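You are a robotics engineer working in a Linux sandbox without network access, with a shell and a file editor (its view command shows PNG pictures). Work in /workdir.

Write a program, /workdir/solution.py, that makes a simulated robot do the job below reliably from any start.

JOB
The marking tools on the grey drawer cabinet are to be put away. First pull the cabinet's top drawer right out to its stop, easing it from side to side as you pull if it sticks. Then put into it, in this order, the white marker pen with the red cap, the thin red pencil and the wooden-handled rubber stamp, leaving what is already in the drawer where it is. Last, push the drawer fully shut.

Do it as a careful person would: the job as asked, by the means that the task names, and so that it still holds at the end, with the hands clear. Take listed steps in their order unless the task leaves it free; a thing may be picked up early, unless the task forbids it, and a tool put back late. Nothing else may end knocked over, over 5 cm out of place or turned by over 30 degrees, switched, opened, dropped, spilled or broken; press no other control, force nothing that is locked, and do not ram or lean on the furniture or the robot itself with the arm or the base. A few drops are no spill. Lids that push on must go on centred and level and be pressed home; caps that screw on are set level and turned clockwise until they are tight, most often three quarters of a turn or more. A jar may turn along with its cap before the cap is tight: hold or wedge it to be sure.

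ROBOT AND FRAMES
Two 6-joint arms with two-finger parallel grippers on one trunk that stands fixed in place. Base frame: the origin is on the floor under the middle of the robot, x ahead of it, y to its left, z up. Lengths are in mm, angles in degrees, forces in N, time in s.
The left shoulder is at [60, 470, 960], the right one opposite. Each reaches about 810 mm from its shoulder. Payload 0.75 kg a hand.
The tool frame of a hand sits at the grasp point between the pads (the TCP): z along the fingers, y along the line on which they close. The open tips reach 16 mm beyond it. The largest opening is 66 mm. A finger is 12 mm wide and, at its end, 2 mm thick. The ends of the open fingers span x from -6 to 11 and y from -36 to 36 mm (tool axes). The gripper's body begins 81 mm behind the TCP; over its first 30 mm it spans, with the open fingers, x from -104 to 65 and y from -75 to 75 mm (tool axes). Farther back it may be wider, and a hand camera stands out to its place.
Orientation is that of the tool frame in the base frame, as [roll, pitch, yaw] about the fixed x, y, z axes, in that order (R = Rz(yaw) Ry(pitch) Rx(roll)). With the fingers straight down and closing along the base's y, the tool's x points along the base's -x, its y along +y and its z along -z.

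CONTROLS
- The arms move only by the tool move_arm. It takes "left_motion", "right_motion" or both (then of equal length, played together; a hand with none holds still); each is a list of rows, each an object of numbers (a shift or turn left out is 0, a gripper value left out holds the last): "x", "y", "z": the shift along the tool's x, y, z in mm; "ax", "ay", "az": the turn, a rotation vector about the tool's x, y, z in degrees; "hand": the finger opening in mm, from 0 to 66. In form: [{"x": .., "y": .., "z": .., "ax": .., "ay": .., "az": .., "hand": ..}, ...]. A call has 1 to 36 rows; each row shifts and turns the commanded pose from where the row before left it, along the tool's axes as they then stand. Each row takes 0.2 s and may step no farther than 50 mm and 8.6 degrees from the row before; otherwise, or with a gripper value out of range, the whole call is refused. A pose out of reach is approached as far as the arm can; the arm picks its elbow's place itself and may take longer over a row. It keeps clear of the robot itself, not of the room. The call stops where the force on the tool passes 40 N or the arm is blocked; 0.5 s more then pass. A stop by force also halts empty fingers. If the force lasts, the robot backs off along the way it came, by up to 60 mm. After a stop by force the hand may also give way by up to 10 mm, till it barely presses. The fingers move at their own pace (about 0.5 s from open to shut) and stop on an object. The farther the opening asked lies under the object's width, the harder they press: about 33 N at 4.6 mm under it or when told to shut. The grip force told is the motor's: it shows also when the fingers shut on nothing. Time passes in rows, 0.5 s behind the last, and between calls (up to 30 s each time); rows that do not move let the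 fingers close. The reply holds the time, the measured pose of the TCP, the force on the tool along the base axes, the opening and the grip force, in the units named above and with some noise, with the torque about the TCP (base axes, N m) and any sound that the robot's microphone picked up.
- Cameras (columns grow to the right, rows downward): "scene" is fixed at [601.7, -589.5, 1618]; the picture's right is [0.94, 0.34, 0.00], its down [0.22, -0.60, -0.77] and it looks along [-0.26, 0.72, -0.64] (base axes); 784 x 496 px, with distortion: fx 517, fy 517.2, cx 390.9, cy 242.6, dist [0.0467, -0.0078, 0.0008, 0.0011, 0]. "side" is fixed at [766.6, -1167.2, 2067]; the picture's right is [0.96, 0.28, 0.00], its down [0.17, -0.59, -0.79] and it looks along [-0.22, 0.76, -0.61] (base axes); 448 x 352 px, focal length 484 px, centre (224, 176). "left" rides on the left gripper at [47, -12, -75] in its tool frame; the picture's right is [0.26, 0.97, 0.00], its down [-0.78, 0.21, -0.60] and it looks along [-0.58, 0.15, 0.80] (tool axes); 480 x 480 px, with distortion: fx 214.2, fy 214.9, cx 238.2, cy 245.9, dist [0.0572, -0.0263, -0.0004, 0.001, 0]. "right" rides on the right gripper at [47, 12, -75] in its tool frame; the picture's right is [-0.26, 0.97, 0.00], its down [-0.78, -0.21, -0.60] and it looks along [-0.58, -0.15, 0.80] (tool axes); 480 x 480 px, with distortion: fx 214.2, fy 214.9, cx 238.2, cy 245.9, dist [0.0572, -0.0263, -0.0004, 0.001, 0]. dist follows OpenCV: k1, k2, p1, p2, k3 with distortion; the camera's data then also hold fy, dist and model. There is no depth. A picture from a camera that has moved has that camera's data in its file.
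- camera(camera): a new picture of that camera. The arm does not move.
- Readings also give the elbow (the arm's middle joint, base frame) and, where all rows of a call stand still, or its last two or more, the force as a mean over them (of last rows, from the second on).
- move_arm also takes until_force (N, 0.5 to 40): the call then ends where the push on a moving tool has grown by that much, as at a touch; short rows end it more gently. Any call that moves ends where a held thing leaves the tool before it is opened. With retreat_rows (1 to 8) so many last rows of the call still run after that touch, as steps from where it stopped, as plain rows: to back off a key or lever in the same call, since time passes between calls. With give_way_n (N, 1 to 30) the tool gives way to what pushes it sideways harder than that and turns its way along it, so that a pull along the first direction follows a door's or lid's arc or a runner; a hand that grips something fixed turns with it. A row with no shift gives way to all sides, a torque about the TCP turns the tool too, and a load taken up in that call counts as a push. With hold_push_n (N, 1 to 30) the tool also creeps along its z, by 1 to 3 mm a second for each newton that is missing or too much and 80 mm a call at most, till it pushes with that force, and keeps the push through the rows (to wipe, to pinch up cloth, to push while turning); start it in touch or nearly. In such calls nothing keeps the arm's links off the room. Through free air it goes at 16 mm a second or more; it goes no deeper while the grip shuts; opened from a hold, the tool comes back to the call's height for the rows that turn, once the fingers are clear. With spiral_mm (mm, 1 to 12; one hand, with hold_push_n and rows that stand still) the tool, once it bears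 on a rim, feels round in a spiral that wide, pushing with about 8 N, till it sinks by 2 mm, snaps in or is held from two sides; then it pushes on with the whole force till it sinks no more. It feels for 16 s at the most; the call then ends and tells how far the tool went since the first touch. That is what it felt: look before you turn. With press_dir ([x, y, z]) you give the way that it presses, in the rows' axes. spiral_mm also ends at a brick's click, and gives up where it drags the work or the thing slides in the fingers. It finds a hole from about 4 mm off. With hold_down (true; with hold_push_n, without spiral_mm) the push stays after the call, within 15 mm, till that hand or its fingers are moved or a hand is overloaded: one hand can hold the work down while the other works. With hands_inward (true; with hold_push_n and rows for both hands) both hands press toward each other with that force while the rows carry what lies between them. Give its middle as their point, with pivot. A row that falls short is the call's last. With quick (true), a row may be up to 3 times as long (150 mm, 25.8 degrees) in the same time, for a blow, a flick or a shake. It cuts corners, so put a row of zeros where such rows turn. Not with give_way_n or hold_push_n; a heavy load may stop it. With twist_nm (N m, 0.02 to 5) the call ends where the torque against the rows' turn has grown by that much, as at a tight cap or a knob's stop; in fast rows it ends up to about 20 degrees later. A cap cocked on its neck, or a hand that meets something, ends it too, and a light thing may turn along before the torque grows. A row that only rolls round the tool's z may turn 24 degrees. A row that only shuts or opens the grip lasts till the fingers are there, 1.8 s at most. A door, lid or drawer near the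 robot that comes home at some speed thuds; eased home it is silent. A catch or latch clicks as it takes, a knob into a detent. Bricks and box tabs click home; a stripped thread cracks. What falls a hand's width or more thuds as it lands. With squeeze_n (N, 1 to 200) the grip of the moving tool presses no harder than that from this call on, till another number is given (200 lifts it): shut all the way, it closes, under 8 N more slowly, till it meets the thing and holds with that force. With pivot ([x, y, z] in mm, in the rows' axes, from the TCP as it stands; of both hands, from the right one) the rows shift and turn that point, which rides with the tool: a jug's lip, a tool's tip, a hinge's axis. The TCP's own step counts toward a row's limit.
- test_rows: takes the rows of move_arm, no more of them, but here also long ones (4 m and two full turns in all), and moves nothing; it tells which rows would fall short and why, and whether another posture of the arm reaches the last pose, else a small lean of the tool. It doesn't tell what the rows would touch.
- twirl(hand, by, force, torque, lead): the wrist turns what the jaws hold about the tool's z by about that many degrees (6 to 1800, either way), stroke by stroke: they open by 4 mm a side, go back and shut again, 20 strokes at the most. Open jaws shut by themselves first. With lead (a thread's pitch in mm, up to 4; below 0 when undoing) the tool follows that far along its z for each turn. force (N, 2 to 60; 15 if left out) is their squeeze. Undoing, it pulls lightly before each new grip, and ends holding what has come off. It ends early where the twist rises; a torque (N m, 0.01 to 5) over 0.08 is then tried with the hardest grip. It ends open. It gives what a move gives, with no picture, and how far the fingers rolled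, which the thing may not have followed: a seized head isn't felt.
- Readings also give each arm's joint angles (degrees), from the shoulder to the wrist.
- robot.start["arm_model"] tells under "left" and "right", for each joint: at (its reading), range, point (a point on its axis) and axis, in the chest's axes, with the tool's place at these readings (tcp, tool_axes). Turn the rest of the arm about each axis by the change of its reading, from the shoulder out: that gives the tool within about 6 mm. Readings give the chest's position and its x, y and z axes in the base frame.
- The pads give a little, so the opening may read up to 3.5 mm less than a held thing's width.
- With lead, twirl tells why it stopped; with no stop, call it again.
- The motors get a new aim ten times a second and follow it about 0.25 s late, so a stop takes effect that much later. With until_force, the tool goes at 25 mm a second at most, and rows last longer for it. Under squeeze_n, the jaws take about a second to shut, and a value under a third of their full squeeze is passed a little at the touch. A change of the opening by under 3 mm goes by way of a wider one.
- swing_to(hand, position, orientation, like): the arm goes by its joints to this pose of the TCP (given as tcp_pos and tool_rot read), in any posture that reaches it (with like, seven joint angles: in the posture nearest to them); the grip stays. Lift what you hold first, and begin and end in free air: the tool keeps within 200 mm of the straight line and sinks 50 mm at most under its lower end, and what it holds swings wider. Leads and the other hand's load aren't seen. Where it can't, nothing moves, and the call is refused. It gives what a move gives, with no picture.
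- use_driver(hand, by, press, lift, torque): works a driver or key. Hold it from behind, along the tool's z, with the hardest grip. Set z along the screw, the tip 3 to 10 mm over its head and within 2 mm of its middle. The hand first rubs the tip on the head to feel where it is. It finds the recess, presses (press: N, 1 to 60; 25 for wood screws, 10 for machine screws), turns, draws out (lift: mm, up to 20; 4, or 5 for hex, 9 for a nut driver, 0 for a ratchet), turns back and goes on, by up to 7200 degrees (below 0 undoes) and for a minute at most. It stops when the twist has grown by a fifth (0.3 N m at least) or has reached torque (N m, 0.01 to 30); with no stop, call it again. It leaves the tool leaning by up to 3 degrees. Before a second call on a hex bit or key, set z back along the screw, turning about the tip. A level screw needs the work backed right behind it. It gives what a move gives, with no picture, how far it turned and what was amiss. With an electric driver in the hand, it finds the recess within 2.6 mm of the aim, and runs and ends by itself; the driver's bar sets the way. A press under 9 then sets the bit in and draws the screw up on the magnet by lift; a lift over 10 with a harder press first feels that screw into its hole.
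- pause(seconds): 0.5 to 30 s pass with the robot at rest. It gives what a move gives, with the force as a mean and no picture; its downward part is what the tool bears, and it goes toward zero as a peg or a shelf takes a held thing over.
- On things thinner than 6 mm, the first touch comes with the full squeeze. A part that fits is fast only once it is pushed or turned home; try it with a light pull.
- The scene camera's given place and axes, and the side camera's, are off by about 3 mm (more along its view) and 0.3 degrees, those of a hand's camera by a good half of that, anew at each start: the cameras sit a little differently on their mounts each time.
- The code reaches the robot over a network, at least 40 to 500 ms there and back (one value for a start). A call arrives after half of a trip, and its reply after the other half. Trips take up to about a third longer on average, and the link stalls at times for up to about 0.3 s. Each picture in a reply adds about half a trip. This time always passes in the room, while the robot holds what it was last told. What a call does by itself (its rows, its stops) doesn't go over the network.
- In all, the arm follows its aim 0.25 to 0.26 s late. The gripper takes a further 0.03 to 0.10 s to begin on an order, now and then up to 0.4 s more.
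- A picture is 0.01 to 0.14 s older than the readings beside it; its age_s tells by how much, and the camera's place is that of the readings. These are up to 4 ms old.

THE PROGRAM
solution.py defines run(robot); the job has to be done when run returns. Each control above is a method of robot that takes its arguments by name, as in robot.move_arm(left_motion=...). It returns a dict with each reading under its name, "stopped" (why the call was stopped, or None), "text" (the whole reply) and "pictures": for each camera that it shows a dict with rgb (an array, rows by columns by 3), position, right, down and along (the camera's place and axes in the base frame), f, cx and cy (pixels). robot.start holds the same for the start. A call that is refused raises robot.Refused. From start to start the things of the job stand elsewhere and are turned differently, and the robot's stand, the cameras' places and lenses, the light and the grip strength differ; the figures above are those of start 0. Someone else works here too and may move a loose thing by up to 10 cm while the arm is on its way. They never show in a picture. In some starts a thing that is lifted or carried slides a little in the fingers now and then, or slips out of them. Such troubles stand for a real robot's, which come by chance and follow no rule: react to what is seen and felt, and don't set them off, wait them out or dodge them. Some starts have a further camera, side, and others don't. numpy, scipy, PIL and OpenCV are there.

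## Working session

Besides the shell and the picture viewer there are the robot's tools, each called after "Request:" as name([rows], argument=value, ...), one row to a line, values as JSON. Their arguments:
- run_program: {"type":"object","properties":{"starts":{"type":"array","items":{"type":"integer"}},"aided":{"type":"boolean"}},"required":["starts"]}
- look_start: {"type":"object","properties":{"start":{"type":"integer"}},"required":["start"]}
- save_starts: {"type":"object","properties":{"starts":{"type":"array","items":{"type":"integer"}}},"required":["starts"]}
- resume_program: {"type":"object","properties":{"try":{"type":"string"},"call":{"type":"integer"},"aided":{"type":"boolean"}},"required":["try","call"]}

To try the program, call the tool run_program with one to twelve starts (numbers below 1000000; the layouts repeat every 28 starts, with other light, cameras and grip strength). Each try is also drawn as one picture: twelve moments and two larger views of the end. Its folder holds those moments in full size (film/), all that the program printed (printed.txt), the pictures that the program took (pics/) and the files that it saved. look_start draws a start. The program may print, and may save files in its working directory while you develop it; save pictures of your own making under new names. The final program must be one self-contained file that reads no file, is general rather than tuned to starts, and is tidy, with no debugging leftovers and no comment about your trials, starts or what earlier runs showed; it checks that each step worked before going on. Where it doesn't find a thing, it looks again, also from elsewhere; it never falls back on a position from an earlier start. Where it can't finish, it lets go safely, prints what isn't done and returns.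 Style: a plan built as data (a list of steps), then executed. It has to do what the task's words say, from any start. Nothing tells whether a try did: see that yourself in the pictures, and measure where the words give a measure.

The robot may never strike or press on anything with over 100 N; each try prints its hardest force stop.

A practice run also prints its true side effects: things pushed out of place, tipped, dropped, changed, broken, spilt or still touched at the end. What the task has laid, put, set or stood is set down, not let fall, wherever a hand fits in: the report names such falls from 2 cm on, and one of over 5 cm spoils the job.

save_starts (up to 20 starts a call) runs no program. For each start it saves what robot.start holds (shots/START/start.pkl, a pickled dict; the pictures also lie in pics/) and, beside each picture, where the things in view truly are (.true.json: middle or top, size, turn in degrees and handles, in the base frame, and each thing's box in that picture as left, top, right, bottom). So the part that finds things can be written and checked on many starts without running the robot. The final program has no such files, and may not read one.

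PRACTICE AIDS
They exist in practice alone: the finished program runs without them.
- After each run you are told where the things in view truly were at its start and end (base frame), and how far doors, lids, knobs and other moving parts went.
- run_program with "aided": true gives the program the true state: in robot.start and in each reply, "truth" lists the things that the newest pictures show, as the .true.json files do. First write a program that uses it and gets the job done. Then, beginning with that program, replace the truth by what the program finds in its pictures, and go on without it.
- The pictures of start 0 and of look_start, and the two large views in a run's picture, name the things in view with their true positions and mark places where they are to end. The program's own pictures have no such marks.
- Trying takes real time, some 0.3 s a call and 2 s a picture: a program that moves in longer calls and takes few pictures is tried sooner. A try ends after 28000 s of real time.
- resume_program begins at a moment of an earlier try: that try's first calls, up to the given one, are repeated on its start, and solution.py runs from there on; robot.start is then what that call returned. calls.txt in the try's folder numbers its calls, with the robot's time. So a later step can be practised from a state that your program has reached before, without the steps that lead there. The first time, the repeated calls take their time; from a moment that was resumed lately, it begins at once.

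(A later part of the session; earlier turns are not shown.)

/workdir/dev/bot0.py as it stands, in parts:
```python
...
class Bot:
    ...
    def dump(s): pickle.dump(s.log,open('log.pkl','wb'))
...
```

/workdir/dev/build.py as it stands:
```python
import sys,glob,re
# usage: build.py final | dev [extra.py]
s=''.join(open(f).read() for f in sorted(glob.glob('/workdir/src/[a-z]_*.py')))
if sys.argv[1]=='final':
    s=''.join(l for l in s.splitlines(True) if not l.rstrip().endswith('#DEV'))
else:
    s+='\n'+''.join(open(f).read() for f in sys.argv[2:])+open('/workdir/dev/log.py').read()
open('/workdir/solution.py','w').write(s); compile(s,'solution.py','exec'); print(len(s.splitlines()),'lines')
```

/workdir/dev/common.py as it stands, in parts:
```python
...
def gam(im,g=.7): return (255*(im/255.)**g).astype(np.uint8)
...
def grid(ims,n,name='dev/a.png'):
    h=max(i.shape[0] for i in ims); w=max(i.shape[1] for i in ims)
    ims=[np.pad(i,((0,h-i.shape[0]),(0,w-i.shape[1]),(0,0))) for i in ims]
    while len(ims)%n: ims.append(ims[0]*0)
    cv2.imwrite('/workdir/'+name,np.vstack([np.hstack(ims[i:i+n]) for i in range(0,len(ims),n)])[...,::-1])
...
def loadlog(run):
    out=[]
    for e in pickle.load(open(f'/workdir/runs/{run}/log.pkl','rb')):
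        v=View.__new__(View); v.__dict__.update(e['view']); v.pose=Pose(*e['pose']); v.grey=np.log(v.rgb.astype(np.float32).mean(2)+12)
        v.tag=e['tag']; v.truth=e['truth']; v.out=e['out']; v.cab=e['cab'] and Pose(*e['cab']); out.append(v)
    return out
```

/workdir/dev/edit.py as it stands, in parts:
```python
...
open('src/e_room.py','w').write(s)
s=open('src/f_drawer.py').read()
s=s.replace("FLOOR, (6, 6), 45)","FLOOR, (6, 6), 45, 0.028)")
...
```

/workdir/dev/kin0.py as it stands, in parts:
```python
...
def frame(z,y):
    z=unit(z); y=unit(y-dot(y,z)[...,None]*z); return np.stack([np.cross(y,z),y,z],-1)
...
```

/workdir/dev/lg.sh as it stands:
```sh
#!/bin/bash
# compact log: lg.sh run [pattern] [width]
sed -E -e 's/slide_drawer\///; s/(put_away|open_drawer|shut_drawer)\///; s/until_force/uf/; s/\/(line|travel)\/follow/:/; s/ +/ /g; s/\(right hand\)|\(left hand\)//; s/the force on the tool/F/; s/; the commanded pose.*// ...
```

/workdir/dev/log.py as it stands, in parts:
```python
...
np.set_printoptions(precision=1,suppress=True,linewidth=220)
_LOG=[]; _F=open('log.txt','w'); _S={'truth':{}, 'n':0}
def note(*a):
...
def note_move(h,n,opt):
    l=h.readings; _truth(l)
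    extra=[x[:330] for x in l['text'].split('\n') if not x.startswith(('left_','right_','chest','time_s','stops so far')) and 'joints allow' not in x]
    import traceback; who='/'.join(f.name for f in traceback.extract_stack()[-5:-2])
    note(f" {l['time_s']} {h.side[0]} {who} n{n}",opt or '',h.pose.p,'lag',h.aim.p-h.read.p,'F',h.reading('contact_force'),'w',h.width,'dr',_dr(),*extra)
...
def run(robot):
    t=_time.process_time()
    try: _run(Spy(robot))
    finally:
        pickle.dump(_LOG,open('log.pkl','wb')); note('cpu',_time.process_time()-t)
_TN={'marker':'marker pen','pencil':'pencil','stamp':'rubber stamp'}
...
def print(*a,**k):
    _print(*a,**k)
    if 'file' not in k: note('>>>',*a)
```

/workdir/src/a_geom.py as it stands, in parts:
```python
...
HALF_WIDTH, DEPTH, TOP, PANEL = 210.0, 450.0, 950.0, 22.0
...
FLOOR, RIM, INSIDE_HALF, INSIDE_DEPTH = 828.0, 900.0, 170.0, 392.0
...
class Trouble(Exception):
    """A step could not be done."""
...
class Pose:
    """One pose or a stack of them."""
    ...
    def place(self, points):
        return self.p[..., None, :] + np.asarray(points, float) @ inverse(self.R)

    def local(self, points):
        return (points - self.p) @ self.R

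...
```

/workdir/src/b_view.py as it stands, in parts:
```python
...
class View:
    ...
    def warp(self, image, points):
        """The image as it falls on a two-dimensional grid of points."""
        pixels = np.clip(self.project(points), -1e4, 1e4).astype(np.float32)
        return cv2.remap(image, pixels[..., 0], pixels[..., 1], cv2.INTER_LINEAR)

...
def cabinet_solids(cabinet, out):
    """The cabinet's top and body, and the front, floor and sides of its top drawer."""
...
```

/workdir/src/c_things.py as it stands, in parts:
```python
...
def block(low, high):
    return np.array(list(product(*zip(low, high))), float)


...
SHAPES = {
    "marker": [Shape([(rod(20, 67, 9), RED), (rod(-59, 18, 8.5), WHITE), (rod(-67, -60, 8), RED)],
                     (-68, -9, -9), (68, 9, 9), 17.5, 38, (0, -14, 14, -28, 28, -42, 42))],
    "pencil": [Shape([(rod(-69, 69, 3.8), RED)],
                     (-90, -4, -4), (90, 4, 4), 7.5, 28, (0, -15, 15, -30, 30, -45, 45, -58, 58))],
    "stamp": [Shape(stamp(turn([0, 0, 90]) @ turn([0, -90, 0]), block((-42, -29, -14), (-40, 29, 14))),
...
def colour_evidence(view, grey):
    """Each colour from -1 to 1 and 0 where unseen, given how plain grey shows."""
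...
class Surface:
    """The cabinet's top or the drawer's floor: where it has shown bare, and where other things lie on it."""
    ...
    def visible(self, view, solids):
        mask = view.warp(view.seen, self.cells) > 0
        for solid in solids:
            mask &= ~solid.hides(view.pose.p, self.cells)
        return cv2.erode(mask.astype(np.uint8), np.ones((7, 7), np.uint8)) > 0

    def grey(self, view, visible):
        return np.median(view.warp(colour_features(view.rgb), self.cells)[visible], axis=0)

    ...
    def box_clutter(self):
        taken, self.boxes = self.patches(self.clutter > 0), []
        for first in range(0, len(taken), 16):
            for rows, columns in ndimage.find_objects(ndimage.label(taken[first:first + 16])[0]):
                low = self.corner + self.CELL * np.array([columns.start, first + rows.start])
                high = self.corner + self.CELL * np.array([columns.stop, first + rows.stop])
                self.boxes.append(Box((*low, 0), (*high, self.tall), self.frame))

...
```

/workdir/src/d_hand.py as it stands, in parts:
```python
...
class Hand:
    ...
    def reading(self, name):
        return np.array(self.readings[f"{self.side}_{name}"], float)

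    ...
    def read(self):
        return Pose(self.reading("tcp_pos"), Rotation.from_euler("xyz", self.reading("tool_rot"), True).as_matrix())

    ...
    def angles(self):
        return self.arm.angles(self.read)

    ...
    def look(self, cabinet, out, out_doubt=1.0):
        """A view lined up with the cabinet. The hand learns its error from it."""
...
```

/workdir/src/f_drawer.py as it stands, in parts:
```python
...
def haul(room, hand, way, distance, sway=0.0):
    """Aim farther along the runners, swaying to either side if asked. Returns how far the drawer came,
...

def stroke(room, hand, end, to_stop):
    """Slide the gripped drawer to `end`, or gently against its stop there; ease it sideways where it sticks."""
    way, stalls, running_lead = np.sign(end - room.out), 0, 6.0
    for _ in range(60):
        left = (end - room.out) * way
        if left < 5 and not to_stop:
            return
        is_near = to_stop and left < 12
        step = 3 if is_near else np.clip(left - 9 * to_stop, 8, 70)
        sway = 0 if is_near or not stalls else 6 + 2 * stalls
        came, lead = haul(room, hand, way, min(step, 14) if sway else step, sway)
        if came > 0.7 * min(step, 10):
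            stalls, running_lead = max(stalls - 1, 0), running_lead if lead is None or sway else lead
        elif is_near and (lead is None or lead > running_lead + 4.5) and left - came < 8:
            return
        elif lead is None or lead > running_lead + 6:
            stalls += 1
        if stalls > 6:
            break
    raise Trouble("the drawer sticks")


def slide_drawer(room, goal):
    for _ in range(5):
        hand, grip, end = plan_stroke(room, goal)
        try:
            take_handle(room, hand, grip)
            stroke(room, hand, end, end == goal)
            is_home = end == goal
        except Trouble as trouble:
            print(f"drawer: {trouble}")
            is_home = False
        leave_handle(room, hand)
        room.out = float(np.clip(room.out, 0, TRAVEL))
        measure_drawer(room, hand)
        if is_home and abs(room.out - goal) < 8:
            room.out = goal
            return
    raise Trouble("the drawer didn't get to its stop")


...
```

```bash
cd /workdir; dev/lg.sh 013_start2 'touch|grasp|place|pick_up/set|set_down/set' 170 | head -30;  dev/lg.sh 013_start25 'touch|grasp|place|pick_up/set|set_down/set' 170 | sed -n 15,28p; dev/lg.sh 013_start17 'haul' 200 | sed -n 1,14p
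```

```text
grasp marker [4.5 0. 7.9] [0.3 0.4 -0.9] gap 25.48 slack 32.86 awk 2.0 56.48
 115.9 l touch_down: n4 [449.1 324.5 972.5] lag [0.9 1.1 0.2] F [0.2 -2. 7.1] w 38.0 dr 365.0 miss [-0.5 -0.9 -0.6]
 116.7 l touch_down: n1 [450.1 324.1 971.4] lag [-1.3 -1.5 -2.7] F [4.9 -4.4 13.1] w 38.4 dr 365.0 miss [-1.5 -0.5 -3.5]
 117.6 l touch_down: n2 [450.1 323.7 971.3] lag [-2.2 -1.9 -7.4] F [2.2 -3.8 18.6] w 38.6 dr 365.0 miss [-1.5 -0.1 -7.4]  touch [1.5 0.1 4.4]
 118.4 l pick_up/touch_down n1 [449.9 323.6 971.7] lag [1.6 -0.4 9.9] F [-0.5 -1.6 1.3] w 38.6 dr 365.0
 119.6 l pick_up/set_opening n2 [449.8 323.9 967.4] lag [1.7 -0.7 9.8] F [-3. 2.7 -0.2] w 15.8 dr 365.0
place [-24. -154. 837.] [0.5 -0.1 -0.9] [-0. -0. 165.] slack 29.13
 131.3 l touch_down: n3 [471.4 37.7 849.9] lag [-0.5 -2.5 4.9] F [0.3 -0.8 6.2] w 15.5 dr 365.0 miss [0.5 0.3 -0.]
 132.2 l touch_down: n1 [471.8 36.6 849.3] lag [1.6 0.8 1.5] F [3.3 -5.2 9.1] w 15.5 dr 365.0 miss [0.1 1.4 -3.4]
 133.1 l touch_down: n2 [472.8 36.5 849.1] lag [1.5 1.8 -2.3] F [2.7 -4.6 10.4] w 15.5 dr 365.0 miss [-0.9 1.5 -7.2]  touch [0.9 -1.5 4.2]
 133.9 l set_down/touch_down n1 [473. 36.4 849.3] lag [2.6 -4. 18.2] F [1.1 -2.5 0.1] w 15.5 dr 365.0
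 135.1 l set_down/set_opening n2 [472.7 36.4 849.2] lag [2.9 -4. 18.3] F [1.5 -2.8 -1.2] w 37.6 dr 365.0
grasp pencil [-22.4 0. 12.9] [-0. -0.5 -0.9] gap 16.54 slack 39.99 awk 3.07 46.01
 157.5 l touch_down: n4 [355.9 293. 970.9] lag [-0.9 -1.5 0.8] F [1.8 0.9 6.5] w 27.5 dr 365.0 miss [-0.4 -0.1 0.9]
 158.2 l touch_down: n1 [355.9 291.7 968.1] lag [-0.8 0.4 -0.7] F [4.6 2.5 16.] w 27.9 dr 365.0 miss [-0.4 1.2 -0.3]
 159.0 l touch_down: n1 [356.2 291.9 968.] lag [-0.3 1.1 -4.5] F [3.4 4.7 21.2] w 28.8 dr 365.0 miss [-0.7 1. -4.2]  touch [0.7 -1. 1.2]
 159.8 l pick_up/touch_down n1 [355.6 292.1 968.3] lag [2.4 -0.6 8.1] F [-2.3 0.2 -3.2] w 27.7 dr 365.0
 160.9 l pick_up/set_opening n2 [355.8 292. 967.4] lag [2.2 -0.5 7.9] F [-3.8 1. 0.7] w 6.1 dr 365.0
place [36. -74. 832.] [0.5 0.1 -0.9] [-0. -0. -165.] slack 33.42
 173.7 l touch_down: n2 [513.4 110.2 850.3] lag [-0.1 -2.2 3.1] F [3.1 -3.4 6.5] w 6.1 dr 365.0 miss [1.3 0.9 -0.5]
 174.7 l touch_down: n2 [514.3 110.2 850.1] lag [1.8 1.3 -0.7] F [2.6 -5.8 9.3] w 5.9 dr 365.0 miss [0.4 0.9 -4.3]
 175.7 l touch_down: n2 [514.9 109.8 850.] lag [1.2 1.7 -4.6] F [0.8 -5.3 11.8] w 5.9 dr 365.0 miss [-0.2 1.3 -8.2]  touch [0.2 -1.3 5.2]
 176.4 l set_down/touch_down n1 [514.8 109.6 850.3] lag [2.3 -3.7 16.2] F [2.4 -0.1 -0.3] w 5.9 dr 365.0
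 177.6 l set_down/set_opening n2 [514.5 109.9 850.3] lag [2.6 -4. 16.2] F [6.3 -6.9 0.7] w 27.7 dr 365.0
grasp stamp [0. 0. -3.] [-0.1 0.2 -1.] gap 33.51 slack 12.02 awk 0.83 59.17
 197.6 l pick_up/set_opening n2 [311.4 245.7 1010.] lag [-1.1 0.6 10.7] F [11.7 -11.5 3.5] w 24.8 dr 365.0
place [-104. -54. 890.] [-0. 0.2 -1.] [0. -0. 75.] slack 14.35
 207.2 l touch_down: n4 [395.3 138.1 892.] lag [0.6 -1.8 3.5] F [2.9 -2.3 4.] w 24.8 dr 365.0 miss [1. -1.2 0.]
 208.2 l touch_down: n2 [396.3 135.4 891.3] lag [3.1 -3.3 5.2] F [-8.9 10.2 2.3] w 24.8 dr 365.0 miss [0. 1.5 -3.3]
 209.1 l touch_down: n2 [396.9 136.2 887.3] lag [3.5 -1.7 5.2] F [-7.3 7.7 1.8] w 24.8 dr 365.0 miss [-0.6 0.7 -3.3]
 184.3 l touch_down: n3 [398.8 534.2 971.3] lag [-1.1 1.5 -0.6] F [1.3 -0.3 7.2] w 27.6 dr 365.0 miss [0.1 -0.6 0.5]
 185.5 l touch_down: n1 [399.2 534.3 971.] lag [-1. -1.1 -4.2] F [2.7 1.6 18.5] w 28.1 dr 365.0 miss [-0.3 -0.7 -3.2]
 186.8 l touch_down: n2 [399.3 534.2 971.] lag [-1.2 -1.4 -8.4] F [0.1 -1.8 25.6] w 28.3 dr 365.0 miss [-0.4 -0.6 -7.2]  touch [0.4 0.6 4.2]
 188.0 l pick_up/touch_down n1 [399. 534. 971.6] lag [0.9 0.7 6.9] F [-0.8 -0.8 -1.8] w 27.8 dr 365.0
 189.6 l pick_up/set_opening n2 [399.3 534. 967.6] lag [0.6 0.7 6.7] F [3. -1.1 -0.4] w 6.1 dr 365.0
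place [-44. -94. 832.] [0.2 -0. -1.] [0. -0. -0.] slack 34.12
 204.8 l touch_down: n2 [460.3 98.8 850.2] lag [1.6 1. 3.] F [2.4 -2.8 6.1] w 5.4 dr 365.0 miss [-0. 0.1 -0.5]
 205.9 l touch_down: n1 [460.6 98.6 849.1] lag [1.7 1.7 0.] F [8. -10.1 13.] w 5.4 dr 365.0 miss [-0.3 0.3 -3.4]
 207.3 l touch_down: n2 [460.9 98.3 849.] lag [1.9 2.5 -3.9] F [4.9 -8.1 17.3] w 5.4 dr 365.0 miss [-0.6 0.6 -7.3]  touch [0.6 -0.6 4.3]
 208.6 l set_down/touch_down n1 [461.3 98.2 849.8] lag [3.3 -1.8 15.2] F [4. -4.3 -0.4] w 5.4 dr 365.0
 210.1 l set_down/set_opening n2 [461.3 97.9 849.] lag [3.3 -1.5 16.] F [10.3 -11.8 1.] w 28.3 dr 365.0
grasp stamp [0. 0. -3.] [0. 0. -1.] gap 36.0 slack 26.64 awk 0.0 53.46
 234.1 l pick_up/set_opening n2 [319.2 229.5 1008.1] lag [-0.7 -1. -0.] F [2. -0.9 8.] w 24.8 dr 365.0
place [-104. -44. 890.] [0. 0. -1.] [0. 0. 30.] slack 30.77
 50.8 l stroke/haul n13 [504.2 694.9 873.4] lag [8.9 -2.4 15.4] F [-30.4 -2.3 -0.3] w 8.4 dr 64.2 out 63.86 6.06
 52.2 l stroke/haul n3 [510. 688.6 873.4] lag [7.4 -3.1 15.8] F [-29. -0.4 0.2] w 8.4 dr 72.8 out 72.41 5.54
 81.6 l stroke/haul n13 [474.9 627.2 919.] lag [6.4 -2.3 9.7] F [-20.2 -2.6 -3.3] w 19.7 dr 140.3 out 141.72 4.15
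 85.0 l stroke/haul n13 [525.1 577.9 918.9] lag [5.7 -2.6 10.5] F [-22.3 -0.9 -4.4] w 19.7 dr 210.3 out 212.08 3.44
 88.3 l stroke/haul n13 [575.5 527.5 919.2] lag [4.9 -1.5 10.6] F [-26. -0.1 -2.4] w 19.7 dr 281.5 out 283.35 2.02
 91.7 l stroke/haul n13 [626.3 476.3 919.4] lag [3.2 -0.2 11.5] F [-32.6 1.8 -4.] w 19.7 dr 353.7 out 355.48 0.03
 92.9 l stroke/haul n2 [628.4 474.1 919.3] lag [2.8 -0.6 12.6] F [-34.2 2. -5.9] w 19.7 dr 356.6 out 358.52 0.02
 94.1 l stroke/haul n2 [630.8 472.2 919.4] lag [2.4 -0.9 12.4] F [-35. 2.8 -5.1] w 19.7 dr 359.5 out 361.56 0.02
 95.2 l stroke/haul n2 [632.7 470.3 919.2] lag [2.9 -0.9 12.7] F [-35.6 2.6 -5.7] w 19.7 dr 362.4 out 364.24 0.36
 96.4 l stroke/haul n2 [634.9 468.3 919.3] lag [2.8 -1.1 12.4] F [-37. 3.5 -5.2] w 19.7 dr 365.0 out 367.21 0.42
 97.8 l stroke/haul n2 [635. 468.3 919.1] lag [4.9 -3.1 12.8] F [9. -1.1 5.1] w 19.7 dr 365.0 stopped in row 2 : F passed its limit at 40 N  out 367.28 -2.25
 269.6 l stroke/haul n13 [585.9 514.4 918.] lag [0.1 4.3 18.3] F [23.7 -2.1 3.] w 20.0 dr 298.8 out 299.21 5.9
 273.0 l stroke/haul n13 [538.1 562.4 918.] lag [-1.2 6.1 16.8] F [18.8 -3.5 1.4] w 20.0 dr 231.1 out 231.47 8.03
 276.4 l stroke/haul n13 [488.4 611.6 917.7] lag [-0.5 6.9 16.1] F [17. -2. 0.3] w 20.0 dr 161.5 out 161.54 7.66
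```

```bash
cd /workdir; grep -c "heard" runs/01[123]_start*/log.txt; grep -h -o "dr [-0-9.]* heard.\{0,20\}" runs/01[13]_start*/log.txt; python - <<'EOF'
def sub(f,a,b):
    s=open(f).read(); assert s.count(a)==1,(f,a,s.count(a)); open(f,'w').write(s.replace(a,b))
s=open('src/f_drawer.py').read()
a=s.index('def stroke('); b=s.index('def slide_drawer')
s=s[:a]+'''def stroke(room, hand, end, to_stop):
    """Slide the gripped drawer to `end`, or gently against its stop there; ease it sideways where it sticks."""
    way, stalls, running_lead, halted_at, has_clicked = np.sign(end - room.out), 0, 6.0, np.inf, False
    for _ in range(90):
        left = (end - room.out) * way
        if left < 5 and not to_stop:
            return
        is_near = to_stop and left < 12
        step = 3 if is_near else np.clip(left - 9 * to_stop, 8, 70)
        sway = 0 if is_near or not stalls else 6 + 2 * stalls
        came, lead = haul(room, hand, way, min(step, 14) if sway else step, sway)
        has_clicked |= is_near and way < 0 and "click" in hand.readings["text"]
        if came > 0.7 * min(step, 10):
            stalls, running_lead = max(stalls - 1, 0), running_lead if lead is None or sway else lead
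        elif is_near and left - came < 8 and (lead is None or lead > running_lead + 4.5):
            # The joints' friction alone can halt the robot: such a halt counts only if it comes twice.
            if lead is not None or has_clicked or abs(room.out - halted_at) < 1:
                return
            halted_at = room.out
        elif came < 3 and (lead is None or lead > running_lead + 6):
            stalls += 1
        if stalls > 6:
            break
    raise Trouble("the drawer sticks")


'''+s[b:]
s=s.replace("    for _ in range(5):\n        hand, grip, end = plan_stroke","    for _ in range(7):\n        hand, grip, end = plan_stroke")
open('src/f_drawer.py','w').write(s)
sub('dev/log.py',"    import traceback; who=","    _MOV.append((l['time_s'],h.side,h.angles,h.arm.angles(h.aim),h.reading('contact_force'),h.reading('torque'),n,bool(l['stopped'])))\n    import traceback; who=")
sub('dev/log.py',"_LOG=[]; _F=","_LOG=[]; _MOV=[]; _F=")
sub('dev/log.py',"pickle.dump(_LOG,open('log.pkl','wb'));","pickle.dump(_LOG,open('log.pkl','wb')); pickle.dump(_MOV,open('mov.pkl','wb'));")
EOF
python dev/build.py dev; df -h /workdir | tail -1; du -sh runs
```

```text
runs/011_start0/log.txt:1
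runs/011_start11/log.txt:1
runs/013_start17/log.txt:1
runs/013_start2/log.txt:1
runs/013_start25/log.txt:1
runs/013_start9/log.txt:0
dr -0.0 heard: click stopped in r
dr 0.3 heard: click
dr 1.0 heard: click
dr 1.0 heard: click
dr -0.0 heard: click
1700 lines
/dev/vda        252G  2.0G   80G   3% /
461M	runs
```

Request:
run_program(starts=[9,37,3,4,5,6], aided=true)

```text
start 9: the program ran to its end; ended at 247 s after 110 calls; force stops 0; side effects: none; picture: runs/014_start9/film.png
truly, at the start (base frame, mm): top decal cabinet drawer middle [600.0, 317.0, 855.0], slid to 0.0 (shut 0.0, open 365.0); marker pen middle [551.0, 283.0, 959.0], turned 90.0 degrees; pencil middle [444.0, 331.0, 954.0], turned 38.0 degrees; rubber stamp middle [443.0, 232.0, 988.0], turned -34.0 degrees
truly, at the end (base frame, mm): top decal cabinet drawer middle [600.0, -48.0, 855.0], slid to 365.0 (shut 0.0, open 365.0); marker pen middle [551.0, 48.0, 837.0], turned 149.0 degrees; top decal cabinet drawer inside top [600.0, 37.0, 828.0], turned 0.0 degrees; pencil middle [569.0, 85.0, 832.0], turned -46.0 degrees; rubber stamp middle [443.0, 232.0, 988.0], turned -34.0 degrees; measuring jug middle [410.0, -760.0, 952.0], turned -130.0 degrees; wad of backing paper middle [121.0, -722.0, 898.0], turned -90.0 degrees
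truly, parts that move: top decal cabinet drawer slides from 0 (shut) to 365 (open) mm: 0 at the start, 0 to 365 on the way, 365 at the end; second decal cabinet drawer slides from 0 (shut) to 365 (open) mm: 0 at the start, 0 to 0 on the way, 0 at the end; third decal cabinet drawer slides from 0 (shut) to 365 (open) mm: 0 at the start, 0 to 0 on the way, 0 at the end; fourth decal cabinet drawer slides from 0 (shut) to 365 (open) mm: 0 at the start, 0 to 0 on the way, 0 at the end
done: find the cabinet and the tools
done: pull the top drawer out to its stop
done: put the marker pen into the drawer
done: put the pencil into the drawer
stamp: no way to grip the stamp and set it down
stamp: no way to grip the stamp and set it down
stamp: no way to grip the stamp and set it down
stamp: no way to grip the stamp and set it down
stamp: no way to grip the stamp and set it down
stamp: no way to grip the stamp and set it down
stamp: no way to grip the stamp and set it down
stamp: no way to grip the stamp and set it down
stamp: no way to grip the stamp and set it down
stamp: no way to grip the stamp and set it down
stopped: the stamp couldn't be put into the drawer
not done: put the rubber stamp into the drawer; push the drawer shut

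start 37: the program ran to its end; ended at 327 s after 163 calls; force stops 0; side effects: none; picture: runs/014_start37/film.png
truly, at the start (base frame, mm): top decal cabinet drawer middle [600.0, 317.0, 855.0], slid to 0.0 (shut 0.0, open 365.0); marker pen middle [551.0, 283.0, 959.0], turned 90.0 degrees; pencil middle [444.0, 331.0, 954.0], turned 38.0 degrees; rubber stamp middle [443.0, 232.0, 988.0], turned -34.0 degrees; measuring jug middle [410.0, -760.0, 952.0], turned -130.0 degrees; wad of backing paper middle [121.0, -722.0, 898.0], turned -90.0 degrees
truly, at the end (base frame, mm): top decal cabinet drawer middle [600.0, 317.0, 855.0], slid to -0.0 (shut 0.0, open 365.0); marker pen middle [549.0, 403.0, 837.0], turned 148.0 degrees; pencil middle [568.0, 446.0, 832.0], turned -47.0 degrees; rubber stamp middle [475.0, 463.0, 867.0], turned -118.0 degrees; measuring jug middle [410.0, -760.0, 952.0], turned -130.0 degrees; wad of backing paper middle [121.0, -722.0, 898.0], turned -90.0 degrees; large rubber squeegee middle [524.0, 328.0, 831.0], turned -70.0 degrees
truly, parts that move: top decal cabinet drawer slides from 0 (shut) to 365 (open) mm: 0 at the start, 0 to 365 on the way, -0 at the end; second decal cabinet drawer slides from 0 (shut) to 365 (open) mm: 0 at the start, 0 to 0 on the way, 0 at the end; third decal cabinet drawer slides from 0 (shut) to 365 (open) mm: 0 at the start, 0 to 0 on the way, 0 at the end; fourth decal cabinet drawer slides from 0 (shut) to 365 (open) mm: 0 at the start, 0 to 0 on the way, 0 at the end
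done: find the cabinet and the tools
done: pull the top drawer out to its stop
done: put the marker pen into the drawer
done: put the pencil into the drawer
stamp: the stamp isn't where it was
done: put the rubber stamp into the drawer
done: push the drawer shut

start 3: the program ran to its end; ended at 254 s after 129 calls; force stops 1, the hardest at 40 N; side effects: none; picture: runs/014_start3/film.png
truly, at the start (base frame, mm): top decal cabinet drawer middle [500.0, 317.0, 855.0], slid to 0.0 (shut 0.0, open 365.0); marker pen middle [498.0, 274.0, 959.0], turned -170.0 degrees; pencil middle [390.0, 568.0, 954.0], turned 65.0 degrees; rubber stamp middle [331.0, 412.0, 988.0], turned -139.0 degrees; measuring jug middle [310.0, -760.0, 952.0], turned -130.0 degrees; kettle lid middle [525.0, -777.0, 1095.0], turned to -0.0 degrees (shut 0.0, open 82.0); kettle switch middle [416.0, -792.0, 918.0], turned to 0.0 degrees (shut 0.0, open 14.0); kettle middle [515.0, -803.0, 994.0], turned -110.0 degrees
truly, at the end (base frame, mm): top decal cabinet drawer middle [500.0, 317.0, 855.0], slid to 0.0 (shut 0.0, open 365.0); marker pen middle [448.0, 405.0, 837.0], turned 149.0 degrees; pencil middle [513.0, 467.0, 832.0], turned 14.0 degrees; rubber stamp middle [405.0, 495.0, 867.0], turned -93.0 degrees; measuring jug middle [310.0, -760.0, 952.0], turned -130.0 degrees; kettle lid middle [525.0, -777.0, 1095.0], turned to -0.0 degrees (shut 0.0, open 82.0); large rubber squeegee middle [424.0, 328.0, 831.0], turned -70.0 degrees; tape dispenser middle [630.0, 552.0, 986.0], turned -90.0 degrees; kettle switch middle [416.0, -792.0, 918.0], turned to 0.0 degrees (shut 0.0, open 14.0); kettle middle [515.0, -803.0, 994.0], turned -110.0 degrees
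truly, parts that move: top decal cabinet drawer slides from 0 (shut) to 365 (open) mm: 0 at the start, 0 to 365 on the way, 0 at the end; kettle lid turns from 0 (shut) to 82 (open) degrees: -0 at the start, -0 to -0 on the way, -0 at the end; kettle switch turns from 0 (shut) to 14 (open) degrees: 0 at the start, 0 to 0 on the way, 0 at the end; second decal cabinet drawer slides from 0 (shut) to 365 (open) mm: 0 at the start, 0 to 0 on the way, 0 at the end; third decal cabinet drawer slides from 0 (shut) to 365 (open) mm: 0 at the start, 0 to 0 on the way, 0 at the end; fourth decal cabinet drawer slides from 0 (shut) to 365 (open) mm: 0 at the start, 0 to 0 on the way, 0 at the end
done: find the cabinet and the tools
done: pull the top drawer out to its stop
done: put the marker pen into the drawer
done: put the pencil into the drawer
done: put the rubber stamp into the drawer
done: push the drawer shut

start 4: the program ran to its end; ended at 259 s after 131 calls; force stops 1, the hardest at 40 N; side effects: none; picture: runs/014_start4/film.png
truly, at the start (base frame, mm): top decal cabinet drawer middle [450.0, 317.0, 855.0], slid to 0.0 (shut 0.0, open 365.0); marker pen middle [467.0, 416.0, 959.0], turned 130.0 degrees; pencil middle [389.0, 535.0, 954.0], turned -149.0 degrees; rubber stamp middle [301.0, 280.0, 988.0], turned 124.0 degrees; tape dispenser middle [616.0, 500.0, 986.0], turned -90.0 degrees; measuring jug middle [260.0, -760.0, 952.0], turned -130.0 degrees; kettle lid middle [475.0, -777.0, 1095.0], turned to -0.0 degrees (shut 0.0, open 82.0); kettle switch middle [366.0, -792.0, 918.0], turned to 0.0 degrees (shut 0.0, open 14.0); kettle middle [465.0, -803.0, 994.0], turned -110.0 degrees; second decal cabinet drawer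 middle [450.0, 317.0, 742.0], slid to 0.0 (shut 0.0, open 365.0); kettle base middle [476.0, -773.0, 891.0], turned -110.0 degrees
truly, at the end (base frame, mm): top decal cabinet drawer middle [450.0, 317.0, 855.0], slid to 0.1 (shut 0.0, open 365.0); marker pen middle [367.0, 407.0, 837.0], turned -13.0 degrees; pencil middle [421.0, 456.0, 832.0], turned 136.0 degrees; rubber stamp middle [471.0, 493.0, 867.0], turned 106.0 degrees; measuring jug middle [260.0, -760.0, 952.0], turned -130.0 degrees; kettle lid middle [475.0, -777.0, 1095.0], turned to -0.0 degrees (shut 0.0, open 82.0); large rubber squeegee middle [374.0, 328.0, 831.0], turned -70.0 degrees; tape dispenser middle [616.0, 500.0, 986.0], turned -90.0 degrees; kettle switch middle [366.0, -792.0, 918.0], turned to 0.0 degrees (shut 0.0, open 14.0); kettle middle [465.0, -803.0, 994.0], turned -110.0 degrees; magnifying glass middle [530.0, 372.0, 837.0], turned -90.0 degrees; kettle base middle [476.0, -773.0, 891.0], turned -110.0 degrees
truly, parts that move: top decal cabinet drawer slides from 0 (shut) to 365 (open) mm: 0 at the start, 0 to 365 on the way, 0.1 at the end; kettle lid turns from 0 (shut) to 82 (open) degrees: -0 at the start, -0 to -0 on the way, -0 at the end; kettle switch turns from 0 (shut) to 14 (open) degrees: 0 at the start, 0 to 0 on the way, 0 at the end; second decal cabinet drawer slides from 0 (shut) to 365 (open) mm: 0 at the start, 0 to 0 on the way, 0 at the end; third decal cabinet drawer slides from 0 (shut) to 365 (open) mm: 0 at the start, 0 to 0 on the way, 0 at the end; fourth decal cabinet drawer slides from 0 (shut) to 365 (open) mm: 0 at the start, 0 to 0 on the way, 0 at the end
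done: find the cabinet and the tools
done: pull the top drawer out to its stop
done: put the marker pen into the drawer
done: put the pencil into the drawer
done: put the rubber stamp into the drawer
done: push the drawer shut

start 5: the program ran to its end; ended at 281 s after 131 calls; force stops 1, the hardest at 40 N; side effects: none; picture: runs/014_start5/film.png
truly, at the start (base frame, mm): top decal cabinet drawer middle [500.0, 317.0, 855.0], slid to 0.0 (shut 0.0, open 365.0); marker pen middle [617.0, 266.0, 959.0], turned -99.0 degrees; pencil middle [515.0, 366.0, 954.0], turned -2.0 degrees; rubber stamp middle [439.0, 272.0, 988.0], turned -163.0 degrees; measuring jug middle [310.0, -760.0, 952.0], turned -130.0 degrees; kettle lid middle [525.0, -777.0, 1095.0], turned to -0.0 degrees (shut 0.0, open 82.0); kettle switch middle [416.0, -792.0, 918.0], turned to 0.0 degrees (shut 0.0, open 14.0); kettle middle [515.0, -803.0, 994.0], turned -110.0 degrees; second decal cabinet drawer middle [500.0, 317.0, 742.0], slid to 0.0 (shut 0.0, open 365.0)
truly, at the end (base frame, mm): top decal cabinet drawer middle [500.0, 317.0, 855.0], slid to -0.0 (shut 0.0, open 365.0); marker pen middle [413.0, 408.0, 838.0], turned -14.0 degrees; pencil middle [446.0, 454.0, 832.0], turned 1.0 degrees; rubber stamp middle [394.0, 501.0, 867.0], turned -151.0 degrees; measuring jug middle [310.0, -760.0, 952.0], turned -130.0 degrees; kettle lid middle [525.0, -777.0, 1095.0], turned to -0.0 degrees (shut 0.0, open 82.0); kettle switch middle [416.0, -792.0, 918.0], turned to 0.0 degrees (shut 0.0, open 14.0)
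truly, parts that move: top decal cabinet drawer slides from 0 (shut) to 365 (open) mm: 0 at the start, 0 to 365 on the way, -0 at the end; kettle lid turns from 0 (shut) to 82 (open) degrees: -0 at the start, -0 to -0 on the way, -0 at the end; kettle switch turns from 0 (shut) to 14 (open) degrees: 0 at the start, 0 to 0 on the way, 0 at the end; second decal cabinet drawer slides from 0 (shut) to 365 (open) mm: 0 at the start, 0 to 0 on the way, 0 at the end; third decal cabinet drawer slides from 0 (shut) to 365 (open) mm: 0 at the start, 0 to 0 on the way, 0 at the end; fourth decal cabinet drawer slides from 0 (shut) to 365 (open) mm: 0 at the start, 0 to 0 on the way, 0 at the end
done: find the cabinet and the tools
done: pull the top drawer out to its stop
done: put the marker pen into the drawer
done: put the pencil into the drawer
done: put the rubber stamp into the drawer
done: push the drawer shut

start 6: the program ran to its end; ended at 300 s after 151 calls; force stops 2, the hardest at 40 N; side effects: none; picture: runs/014_start6/film.png
truly, at the start (base frame, mm): top decal cabinet drawer middle [550.0, 317.0, 855.0], slid to 0.0 (shut 0.0, open 365.0); marker pen middle [467.0, 408.0, 959.0], turned -71.0 degrees; pencil middle [543.0, 387.0, 954.0], turned -104.0 degrees; rubber stamp middle [417.0, 266.0, 988.0], turned -84.0 degrees
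truly, at the end (base frame, mm): top decal cabinet drawer middle [550.0, 317.0, 855.0], slid to -0.0 (shut 0.0, open 365.0); marker pen middle [517.0, 396.0, 837.0], turned -46.0 degrees; pencil middle [552.0, 444.0, 832.0], turned 121.0 degrees; rubber stamp middle [439.0, 400.0, 867.0], turned -135.0 degrees; measuring jug middle [360.0, -760.0, 952.0], turned -130.0 degrees; large rubber squeegee middle [474.0, 328.0, 831.0], turned -70.0 degrees; tape dispenser middle [644.0, 500.0, 986.0], turned -90.0 degrees; wad of backing paper middle [71.0, -722.0, 898.0], turned -90.0 degrees; kettle lid middle [575.0, -777.0, 1095.0], turned to -0.0 degrees (shut 0.0, open 82.0)
truly, parts that move: top decal cabinet drawer slides from 0 (shut) to 365 (open) mm: 0 at the start, 0 to 365 on the way, -0 at the end; second decal cabinet drawer slides from 0 (shut) to 365 (open) mm: 0 at the start, 0 to 0 on the way, 0 at the end; third decal cabinet drawer slides from 0 (shut) to 365 (open) mm: 0 at the start, 0 to 0 on the way, 0 at the end; fourth decal cabinet drawer slides from 0 (shut) to 365 (open) mm: 0 at the start, 0 to 0 on the way, 0 at the end; kettle lid turns from 0 (shut) to 82 (open) degrees: -0 at the start, -0 to -0 on the way, -0 at the end
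done: find the cabinet and the tools
drawer: the right hand can't get to its place
done: pull the top drawer out to its stop
marker: the marker isn't where it was
done: put the marker pen into the drawer
done: put the pencil into the drawer
done: put the rubber stamp into the drawer
done: push the drawer shut
```

```bash
cd /workdir; dev/br.sh 014_start9 014_start37 014_start6; cat dev/show.py dev/v6.py | head -60
```

```text
== 014_start9
 |0s L0
 stroke l 35.32 w11.9 stroke r 365.0 w9.5 |130.8s L7
grasp marker [4 -0. 7.9] [-0. -0 -0.9] gap 25 slack 21 awk 2 46.09 T1.4 w15.6 place [-44. -134. 837.] T-0.6 |177.8s L12
grasp pencil [-7 0. 12.9] [0 0 -0.9] gap 17 slack 45 awk 3 36.18 T2. w6.1 place [-24. -94. 832.] T-1.8 |221.5s L17

221.5 >>> stamp: no way to grip the stamp and set it down
227.0 >>> stamp: no way to grip the stamp and set it down
228.8 >>> stamp: no way to grip the stamp and set it down
230.4 >>> stamp: no way to grip the stamp and set it down
232.2 >>> stamp: no way to grip the stamp and set it down
233.9 >>> stamp: no way to grip the stamp and set it down
235.9 >>> stamp: no way to grip the stamp and set it down
237.9 >>> stamp: no way to grip the stamp and set it down
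239.7 >>> stamp: no way to grip the stamp and set it down
241.6 >>> stamp: no way to grip the stamp and set it down
243.4 >>> stopped: the stamp couldn't be put into the drawer |243.4s L17
== 014_start37
 |36.0s L1
 stroke l 47.1 w11.5 stroke r 365.0 w9.0 |122.8s L8
grasp marker [4 0. 7.9] [0. -0 -0.9] gap 25 slack 27 awk 2 53.35 T0.8 w15.7 place [-44. -144. 837.] T1. |167.3s L13
grasp pencil [7 0. 12.9] [0 0 -0.9] gap 17 slack 45 awk 3 45.13 T2.3 w6.1 place [-24. -104. 832.] T7. |204.3s L18
grasp stamp [0 -0. 1.1] [0 0 -0.8] gap 36 slack 13 awk 2 33.33
210.2 >>> stamp: the stamp isn't where it wasgrasp stamp [0. 0. -3.] [0. 0 -1.] gap 35 slack 12 awk 0 38.62 w24.6 place [-124. -84. 890.] T-5. |244.2s L24
 stroke r 35.32 w10.6 stroke l 0.0 w9.9 |321.3s L30
== 014_start6
 |0s L0
 stroke r 365.0
45.0 >>> drawer: the right hand can't get to its place stroke r 365.0 w11.2 |106.5s L6
grasp marker [-18 0. 7.9] [0 -0 -0.9] gap 17 slack 40 awk 3 51.76
122.5 >>> marker: the marker isn't where it wasgrasp marker [-4 0. 7.9] [0 -0 -0.9] gap 25 slack 41 awk 2 54.47 T2.7 w15.6 place [-34. -154. 837.] T1.1 |162.3s L13
grasp pencil [-4 0. 13.1] [0 0 -0.9] gap 36 slack 14 awk 1 45.52 T0.3 w6.0 place [-4. -104. 832.] T3.1 |199.9s L18
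grasp stamp [0. 0. -3.] [0 0 -0.9] gap 36 slack 21 awk 2 56.52 w24.8 place [-114. -154. 890.] T-0.6 |232.8s L23
 stroke r 0.0 w11.2 <283.0 slide_drawer stopped in row 2 (right hand): F 40 N (the readings are from after the stop); the commanded pose is now the me> <284.9 slide_drawer stopped in row 2 (right hand): F 40 N (the readings are from after the stop); the commanded pose is now the me> |290.3s L26
exec(open('/workdir/dev/common.py').read())
L=loadlog(sys.argv[1]); print([v.tag for v in L])
sel=[v for v in L if not sys.argv[2:] or v.tag in sys.argv[2:] or v.tag[4:] in sys.argv[2:]]
grid([draw(v,1,.6) for v in sel],min(3,len(sel)))
exec(open('/workdir/dev/common.py').read())
def pic(f,v):
    im=gam(v.warp(v.rgb,f.cells),.6).astype(float)
    im[f.clutter>0,0]+=70; im[f.clutter==0,2]+=90
    im=im.clip(0,255).astype(np.uint8)
    for b in f.boxes:
        c=b.frame.place([(sx*b.half[0],sy*b.half[1],0) for sx,sy in((1,1),(1,-1),(-1,-1),(-1,1))])
        cv2.polylines(im,[((f.frame.local(c)[:,:2]-f.corner)/2).astype(np.int32)],True,(0,255,0),1)
    return np.pad(im[::-1],((2,2),(2,2),(0,0)))
if __name__=='__main__':
  ims=[]; M={}
  for run in ['007_start0','008_start1','008_start6','010_start2','010_start9','010_start17']:
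    L=loadlog(run); tags=[v.tag for v in L]; i=tags.index('scene1'); C=L[i].cab
    f=Surface(C,(-INSIDE_HALF,-350),(INSIDE_HALF,0),FLOOR,(6,6),45,.028)
    for v in L[i:i+3]:
        vis=f.visible(v,cabinet_solids(C,365))
        if vis.mean()>.04: f.update(v,vis,[])
        f.box_clutter(); ims.append(pic(f,v)); print(run,v.tag,round(vis.mean(),2),(f.clutter==0).mean().round(2))
        if len(ims)%3==2: M[run]=f.clutter.copy()
  pickle.dump(M,open('dev/clutter.pkl','wb'))
  grid([cv2.resize(i,None,fx=1.5,fy=1.5) for i in ims],6)
```

```bash
cd /workdir; cat > dev/fl.py <<'EOF'
# fl.py RUN... : floor maps as they grew
exec(open('/workdir/dev/common.py').read().replace('#DEV',''))
ims=[]
for run in sys.argv[1:]:
    raw=pickle.load(open(f'/workdir/runs/{run}/log.pkl','rb')); L=loadlog(run); row=[]
    idx=[i for i,e in enumerate(raw) if len(e.get('clutter',[]))==2]
    idx=idx[:3]+idx[-1:]
    for i in idx:
        e,v=raw[i],L[i]
        f=Surface(v.cab,(-INSIDE_HALF,-350),(INSIDE_HALF,0),FLOOR,(6,6),45,.028); f.clutter=e['clutter'][1].astype(float); f.box_clutter()
        im=gam(v.warp(v.rgb,f.cells),.6).astype(float); im[f.clutter>0,0]+=70; im[f.clutter==0,2]+=90; im=im.clip(0,255).astype(np.uint8)
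        for n,(k,p,R) in e['tools'].items():
            sh=SHAPES[n][k]; c=Pose(p,R).place(block(sh.low,sh.high)); cv2.polylines(im,[cv2.convexHull(((f.frame.local(c)[:,:2]-f.corner)/2).astype(np.int32))],True,(255,255,0),1)
        im=np.ascontiguousarray(np.pad(im[::-1],((2,2),(2,2),(0,0)))); im=cv2.resize(im,None,fx=1.6,fy=1.6); cv2.putText(im,run[4:]+' '+v.tag,(4,14),0,.45,(255,255,255))
        row.append(im)
    ims+=row+[row[0]*0]*(4-len(row))
grid(ims,4)
EOF
python dev/fl.py 014_start9 014_start37 014_start6; dev/lg.sh 014_start37 'found stamp|aim|grasp' 150 | head -30;  dev/lg.sh 014_start6 'found marker|aim|grasp' 150 | head -12
```

```text
 found stamp 0 [-156.5 43. 1012.] q 0.62 s 1.0 vs truth [-15.2 3.9]
 found stamp 0 [-156.6 43.5 1012.] q 0.77 s 1.0 vs truth [-15.6 4.2]
 found stamp 0 [-156.3 47.9 1012.] q 0.89 s 1.0 vs truth [-17.7 8.1]
 found stamp 0 [-156.8 43.6 1012.] q 0.77 s 1.0 vs truth [-15.8 4.2]
 found stamp 0 [-156.5 42.6 1012.] q 0.61 s 1.0 vs truth [-15. 3.5]
 found stamp 0 [-158. 49.1 1012.] q 0.94 s 1.0 vs truth [-19.8 8.1]
grasp marker [4.5 0. 7.9] [0. -0.5 -0.9] gap 25.48 slack 27.85 awk 2.0 53.35
 found stamp 1 [-173.8 14.9 965.] q 0.56 s 0.81 vs truth [-13.8 -29.1]
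 aim [1.3 1.5 0.] -0.46
 found stamp 1 [-165.8 59.2 965.] q 0.63 s 0.13 vs truth [-31.9 12.1]
 aim [0.3 0.8 0.] 0.58
grasp pencil [7.6 0. 12.9] [0.4 0.3 -0.9] gap 17.23 slack 45.77 awk 3.07 45.13
 found stamp 0 [-152.3 33.1 1012.] q 0.84 s 0.41 vs truth [-6.1 -2.]
 aim [1.8 -11.3 0.] -0.75
 aim [-1.4 -0.7 0.] 0.06
grasp stamp [0.9 -0. 1.1] [0.3 0.6 -0.8] gap 36.0 slack 13.0 awk 2.67 33.33
 found stamp 0 [-156.5 45. 1012.] q 0.67 s 1.0 vs truth [-16.3 5.5]
 aim [17.3 30.1 47.] 0
grasp stamp [0. 0. -3.] [0. 0.2 -1.] gap 35.17 slack 12.68 awk 0.83 38.62
 found stamp 0 [-154.5 50.8 1012.] q 0.89 s 1.0 vs truth [-17.9 11.4]
 aim [2. 5.8 0.] 0
 found stamp 0 [-155. 50.1 1012.] q 0.85 s 1.0 vs truth [-17.9 10.6]
 aim [-0.4 -0.7 0.] 0
 found stamp 0 [-126.3 -88.8 890.] q 0.94 s 1.0 vs truth [-6.6 -17.3]
 found marker 0 [-84.5 223.5 959.] q 0.2 s 1.0 vs truth [-0.1 4.3]
 found marker 0 [-83. 223.2 959.] q 0.36 s 1.0 vs truth [0.7 5.7]
 found marker 0 [-83.3 223.5 959.] q 0.39 s 1.0 vs truth [0.3 5.5]
 found marker 0 [-84.8 223.9 959.] q 0.2 s 1.0 vs truth [-0.5 4.3]
 found marker 0 [-86.7 224.1 959.] q 0.92 s 0.13 vs truth [-1.3 2.5]
grasp marker [-18.5 0. 7.9] [0.2 -0.5 -0.9] gap 17.71 slack 40.25 awk 3.0 51.76
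 found marker 0 [-82.3 226.4 959.] q 0.45 s 1.0 vs truth [-2.1 7.4]
 aim [1. 2.9 0.] -0.43
 found marker 0 [-82.7 227.1 959.] q 0.22 s 1.0 vs truth [-2.9 7.3]
 found marker 0 [-83.3 223.5 959.] q 0.39 s 1.0 vs truth [0.3 5.5]
grasp marker [-4.5 0. 7.9] [0.2 -0.5 -0.9] gap 25.48 slack 41.37 awk 2.0 54.47
 found marker 0 [-82.1 226.9 959.] q 0.45 s 1.0 vs truth [-2.4 7.8]
```

View /workdir/dev/a.png

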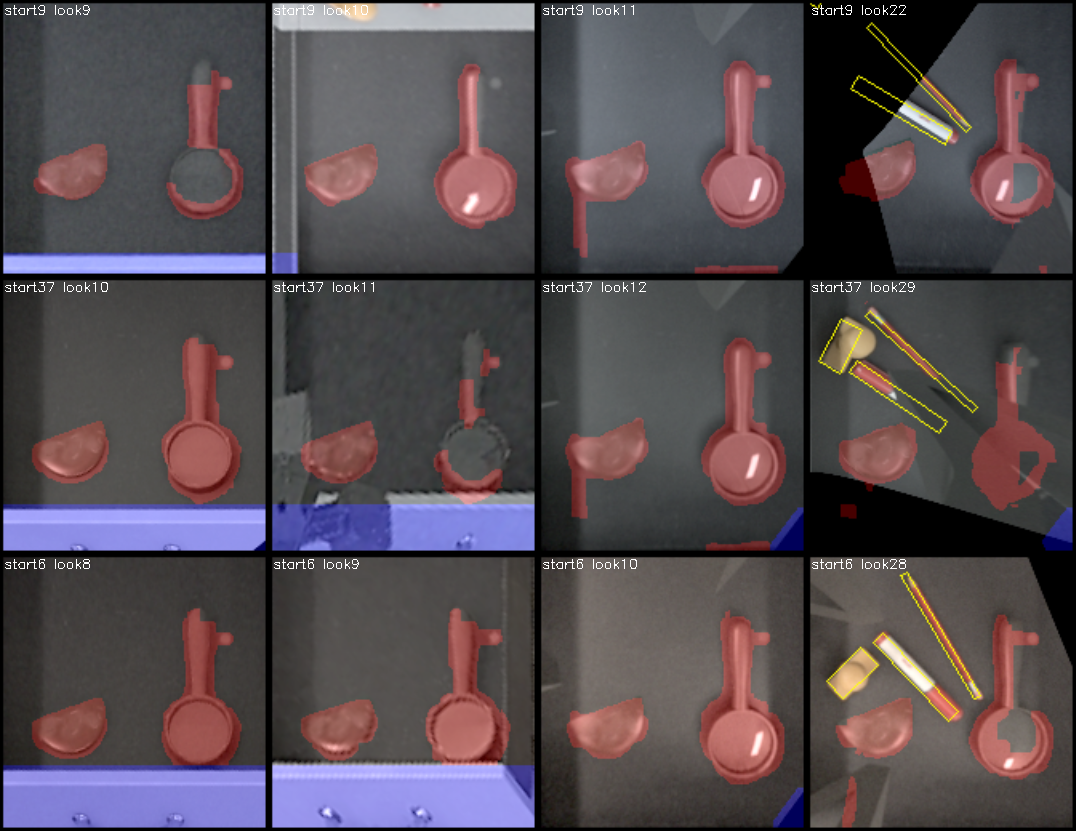

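```bash
cd /workdir; dev/lg.sh 014_start6 'found marker|aim|scan' 90 | head -24; cat > dev/ev.py <<'EOF'
# ev.py RUN look... : picture and colour evidence
exec(open('/workdir/dev/common.py').read())
L={v.tag[4:]:v for v in loadlog(sys.argv[1])}; ims=[]; ims2=[]
for k in sys.argv[2:]:
    v=L[k]; s=Surface(v.cab,(-HALF_WIDTH,0),(HALF_WIDTH,DEPTH),TOP,(30,12),80,.014); vis=s.visible(v,cabinet_solids(v.cab,v.out)); g=s.grey(v,vis); print(k,np.exp(g[2])-8)
    e=colour_evidence(v,g); ims.append(v.rgb); ims2.append((np.dstack([e[0],e[1],e[2]]).clip(0,1)*255).astype(np.uint8))
grid(ims+ims2,len(ims))
EOF
python dev/ev.py 014_start6 11 12
```

```text
 found marker 0 [-84.5 223.5 959.] q 0.2 s 1.0 vs truth [-0.1 4.3]
 scan 1 ['stamp'] [[([-22.0, 128.0], [32.0, 24.0]), ([-43.0, 156.0], [90.0, 32.0]), ([-43.
 found marker 0 [-83. 223.2 959.] q 0.36 s 1.0 vs truth [0.7 5.7]
 scan 2 ['stamp', 'marker', 'pencil'] [[([98.0, 254.0], [68.0, 28.0]), ([94.0, 284.0], [80
 found marker 0 [-83.3 223.5 959.] q 0.39 s 1.0 vs truth [0.3 5.5]
 scan 8 ['stamp', 'marker', 'pencil'] [[([98.0, 253.0], [72.0, 30.0]), ([94.0, 284.0], [80
 found marker 0 [-84.8 223.9 959.] q 0.2 s 1.0 vs truth [-0.5 4.3]
 scan 9 ['stamp', 'marker', 'pencil'] [[([-46.0, 194.0], [16.0, 20.0]), ([-47.0, 208.0], [
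 found marker 0 [-86.7 224.1 959.] q 0.92 s 0.13 vs truth [-1.3 2.5]
 scan 10 ['stamp', 'marker', 'pencil'] [[([-46.0, 194.0], [16.0, 20.0]), ([-47.0, 208.0], 
 found marker 0 [-82.3 226.4 959.] q 0.45 s 1.0 vs truth [-2.1 7.4]
 scan 11 ['stamp', 'marker', 'pencil'] [[([95.0, 254.0], [66.0, 28.0]), ([91.0, 284.0], [7
 aim [1. 2.9 0.] -0.43
 found marker 0 [-82.7 227.1 959.] q 0.22 s 1.0 vs truth [-2.9 7.3]
 scan 12 ['stamp', 'pencil'] [[([-44.0, 134.0], [8.0, 12.0]), ([-56.0, 156.0], [40.0, 32.0
 found marker 0 [-83.3 223.5 959.] q 0.39 s 1.0 vs truth [0.3 5.5]
 scan 13 ['stamp', 'pencil', 'marker'] [[([98.0, 253.0], [72.0, 30.0]), ([94.0, 284.0], [8
 found marker 0 [-82.1 226.9 959.] q 0.45 s 1.0 vs truth [-2.4 7.8]
 scan 14 ['stamp', 'pencil', 'marker'] [[([160.0, 235.0], [24.0, 2.0]), ([164.0, 252.0], [
 aim [1.3 3.4 0.] -0.76
 found marker 0 [-82.6 226.7 959.] q 0.25 s 1.0 vs truth [-2.5 7.2]
 scan 15 ['stamp', 'pencil', 'marker'] [[([160.0, 235.0], [24.0, 2.0]), ([164.0, 252.0], [
 aim [-0.6 -0.2 0.] 0.01
 found marker 0 [-31.8 -159.3 837.] q 0.79 s 0.51 vs truth [7. 0.8]
11 117.76247
12 123.02457
```

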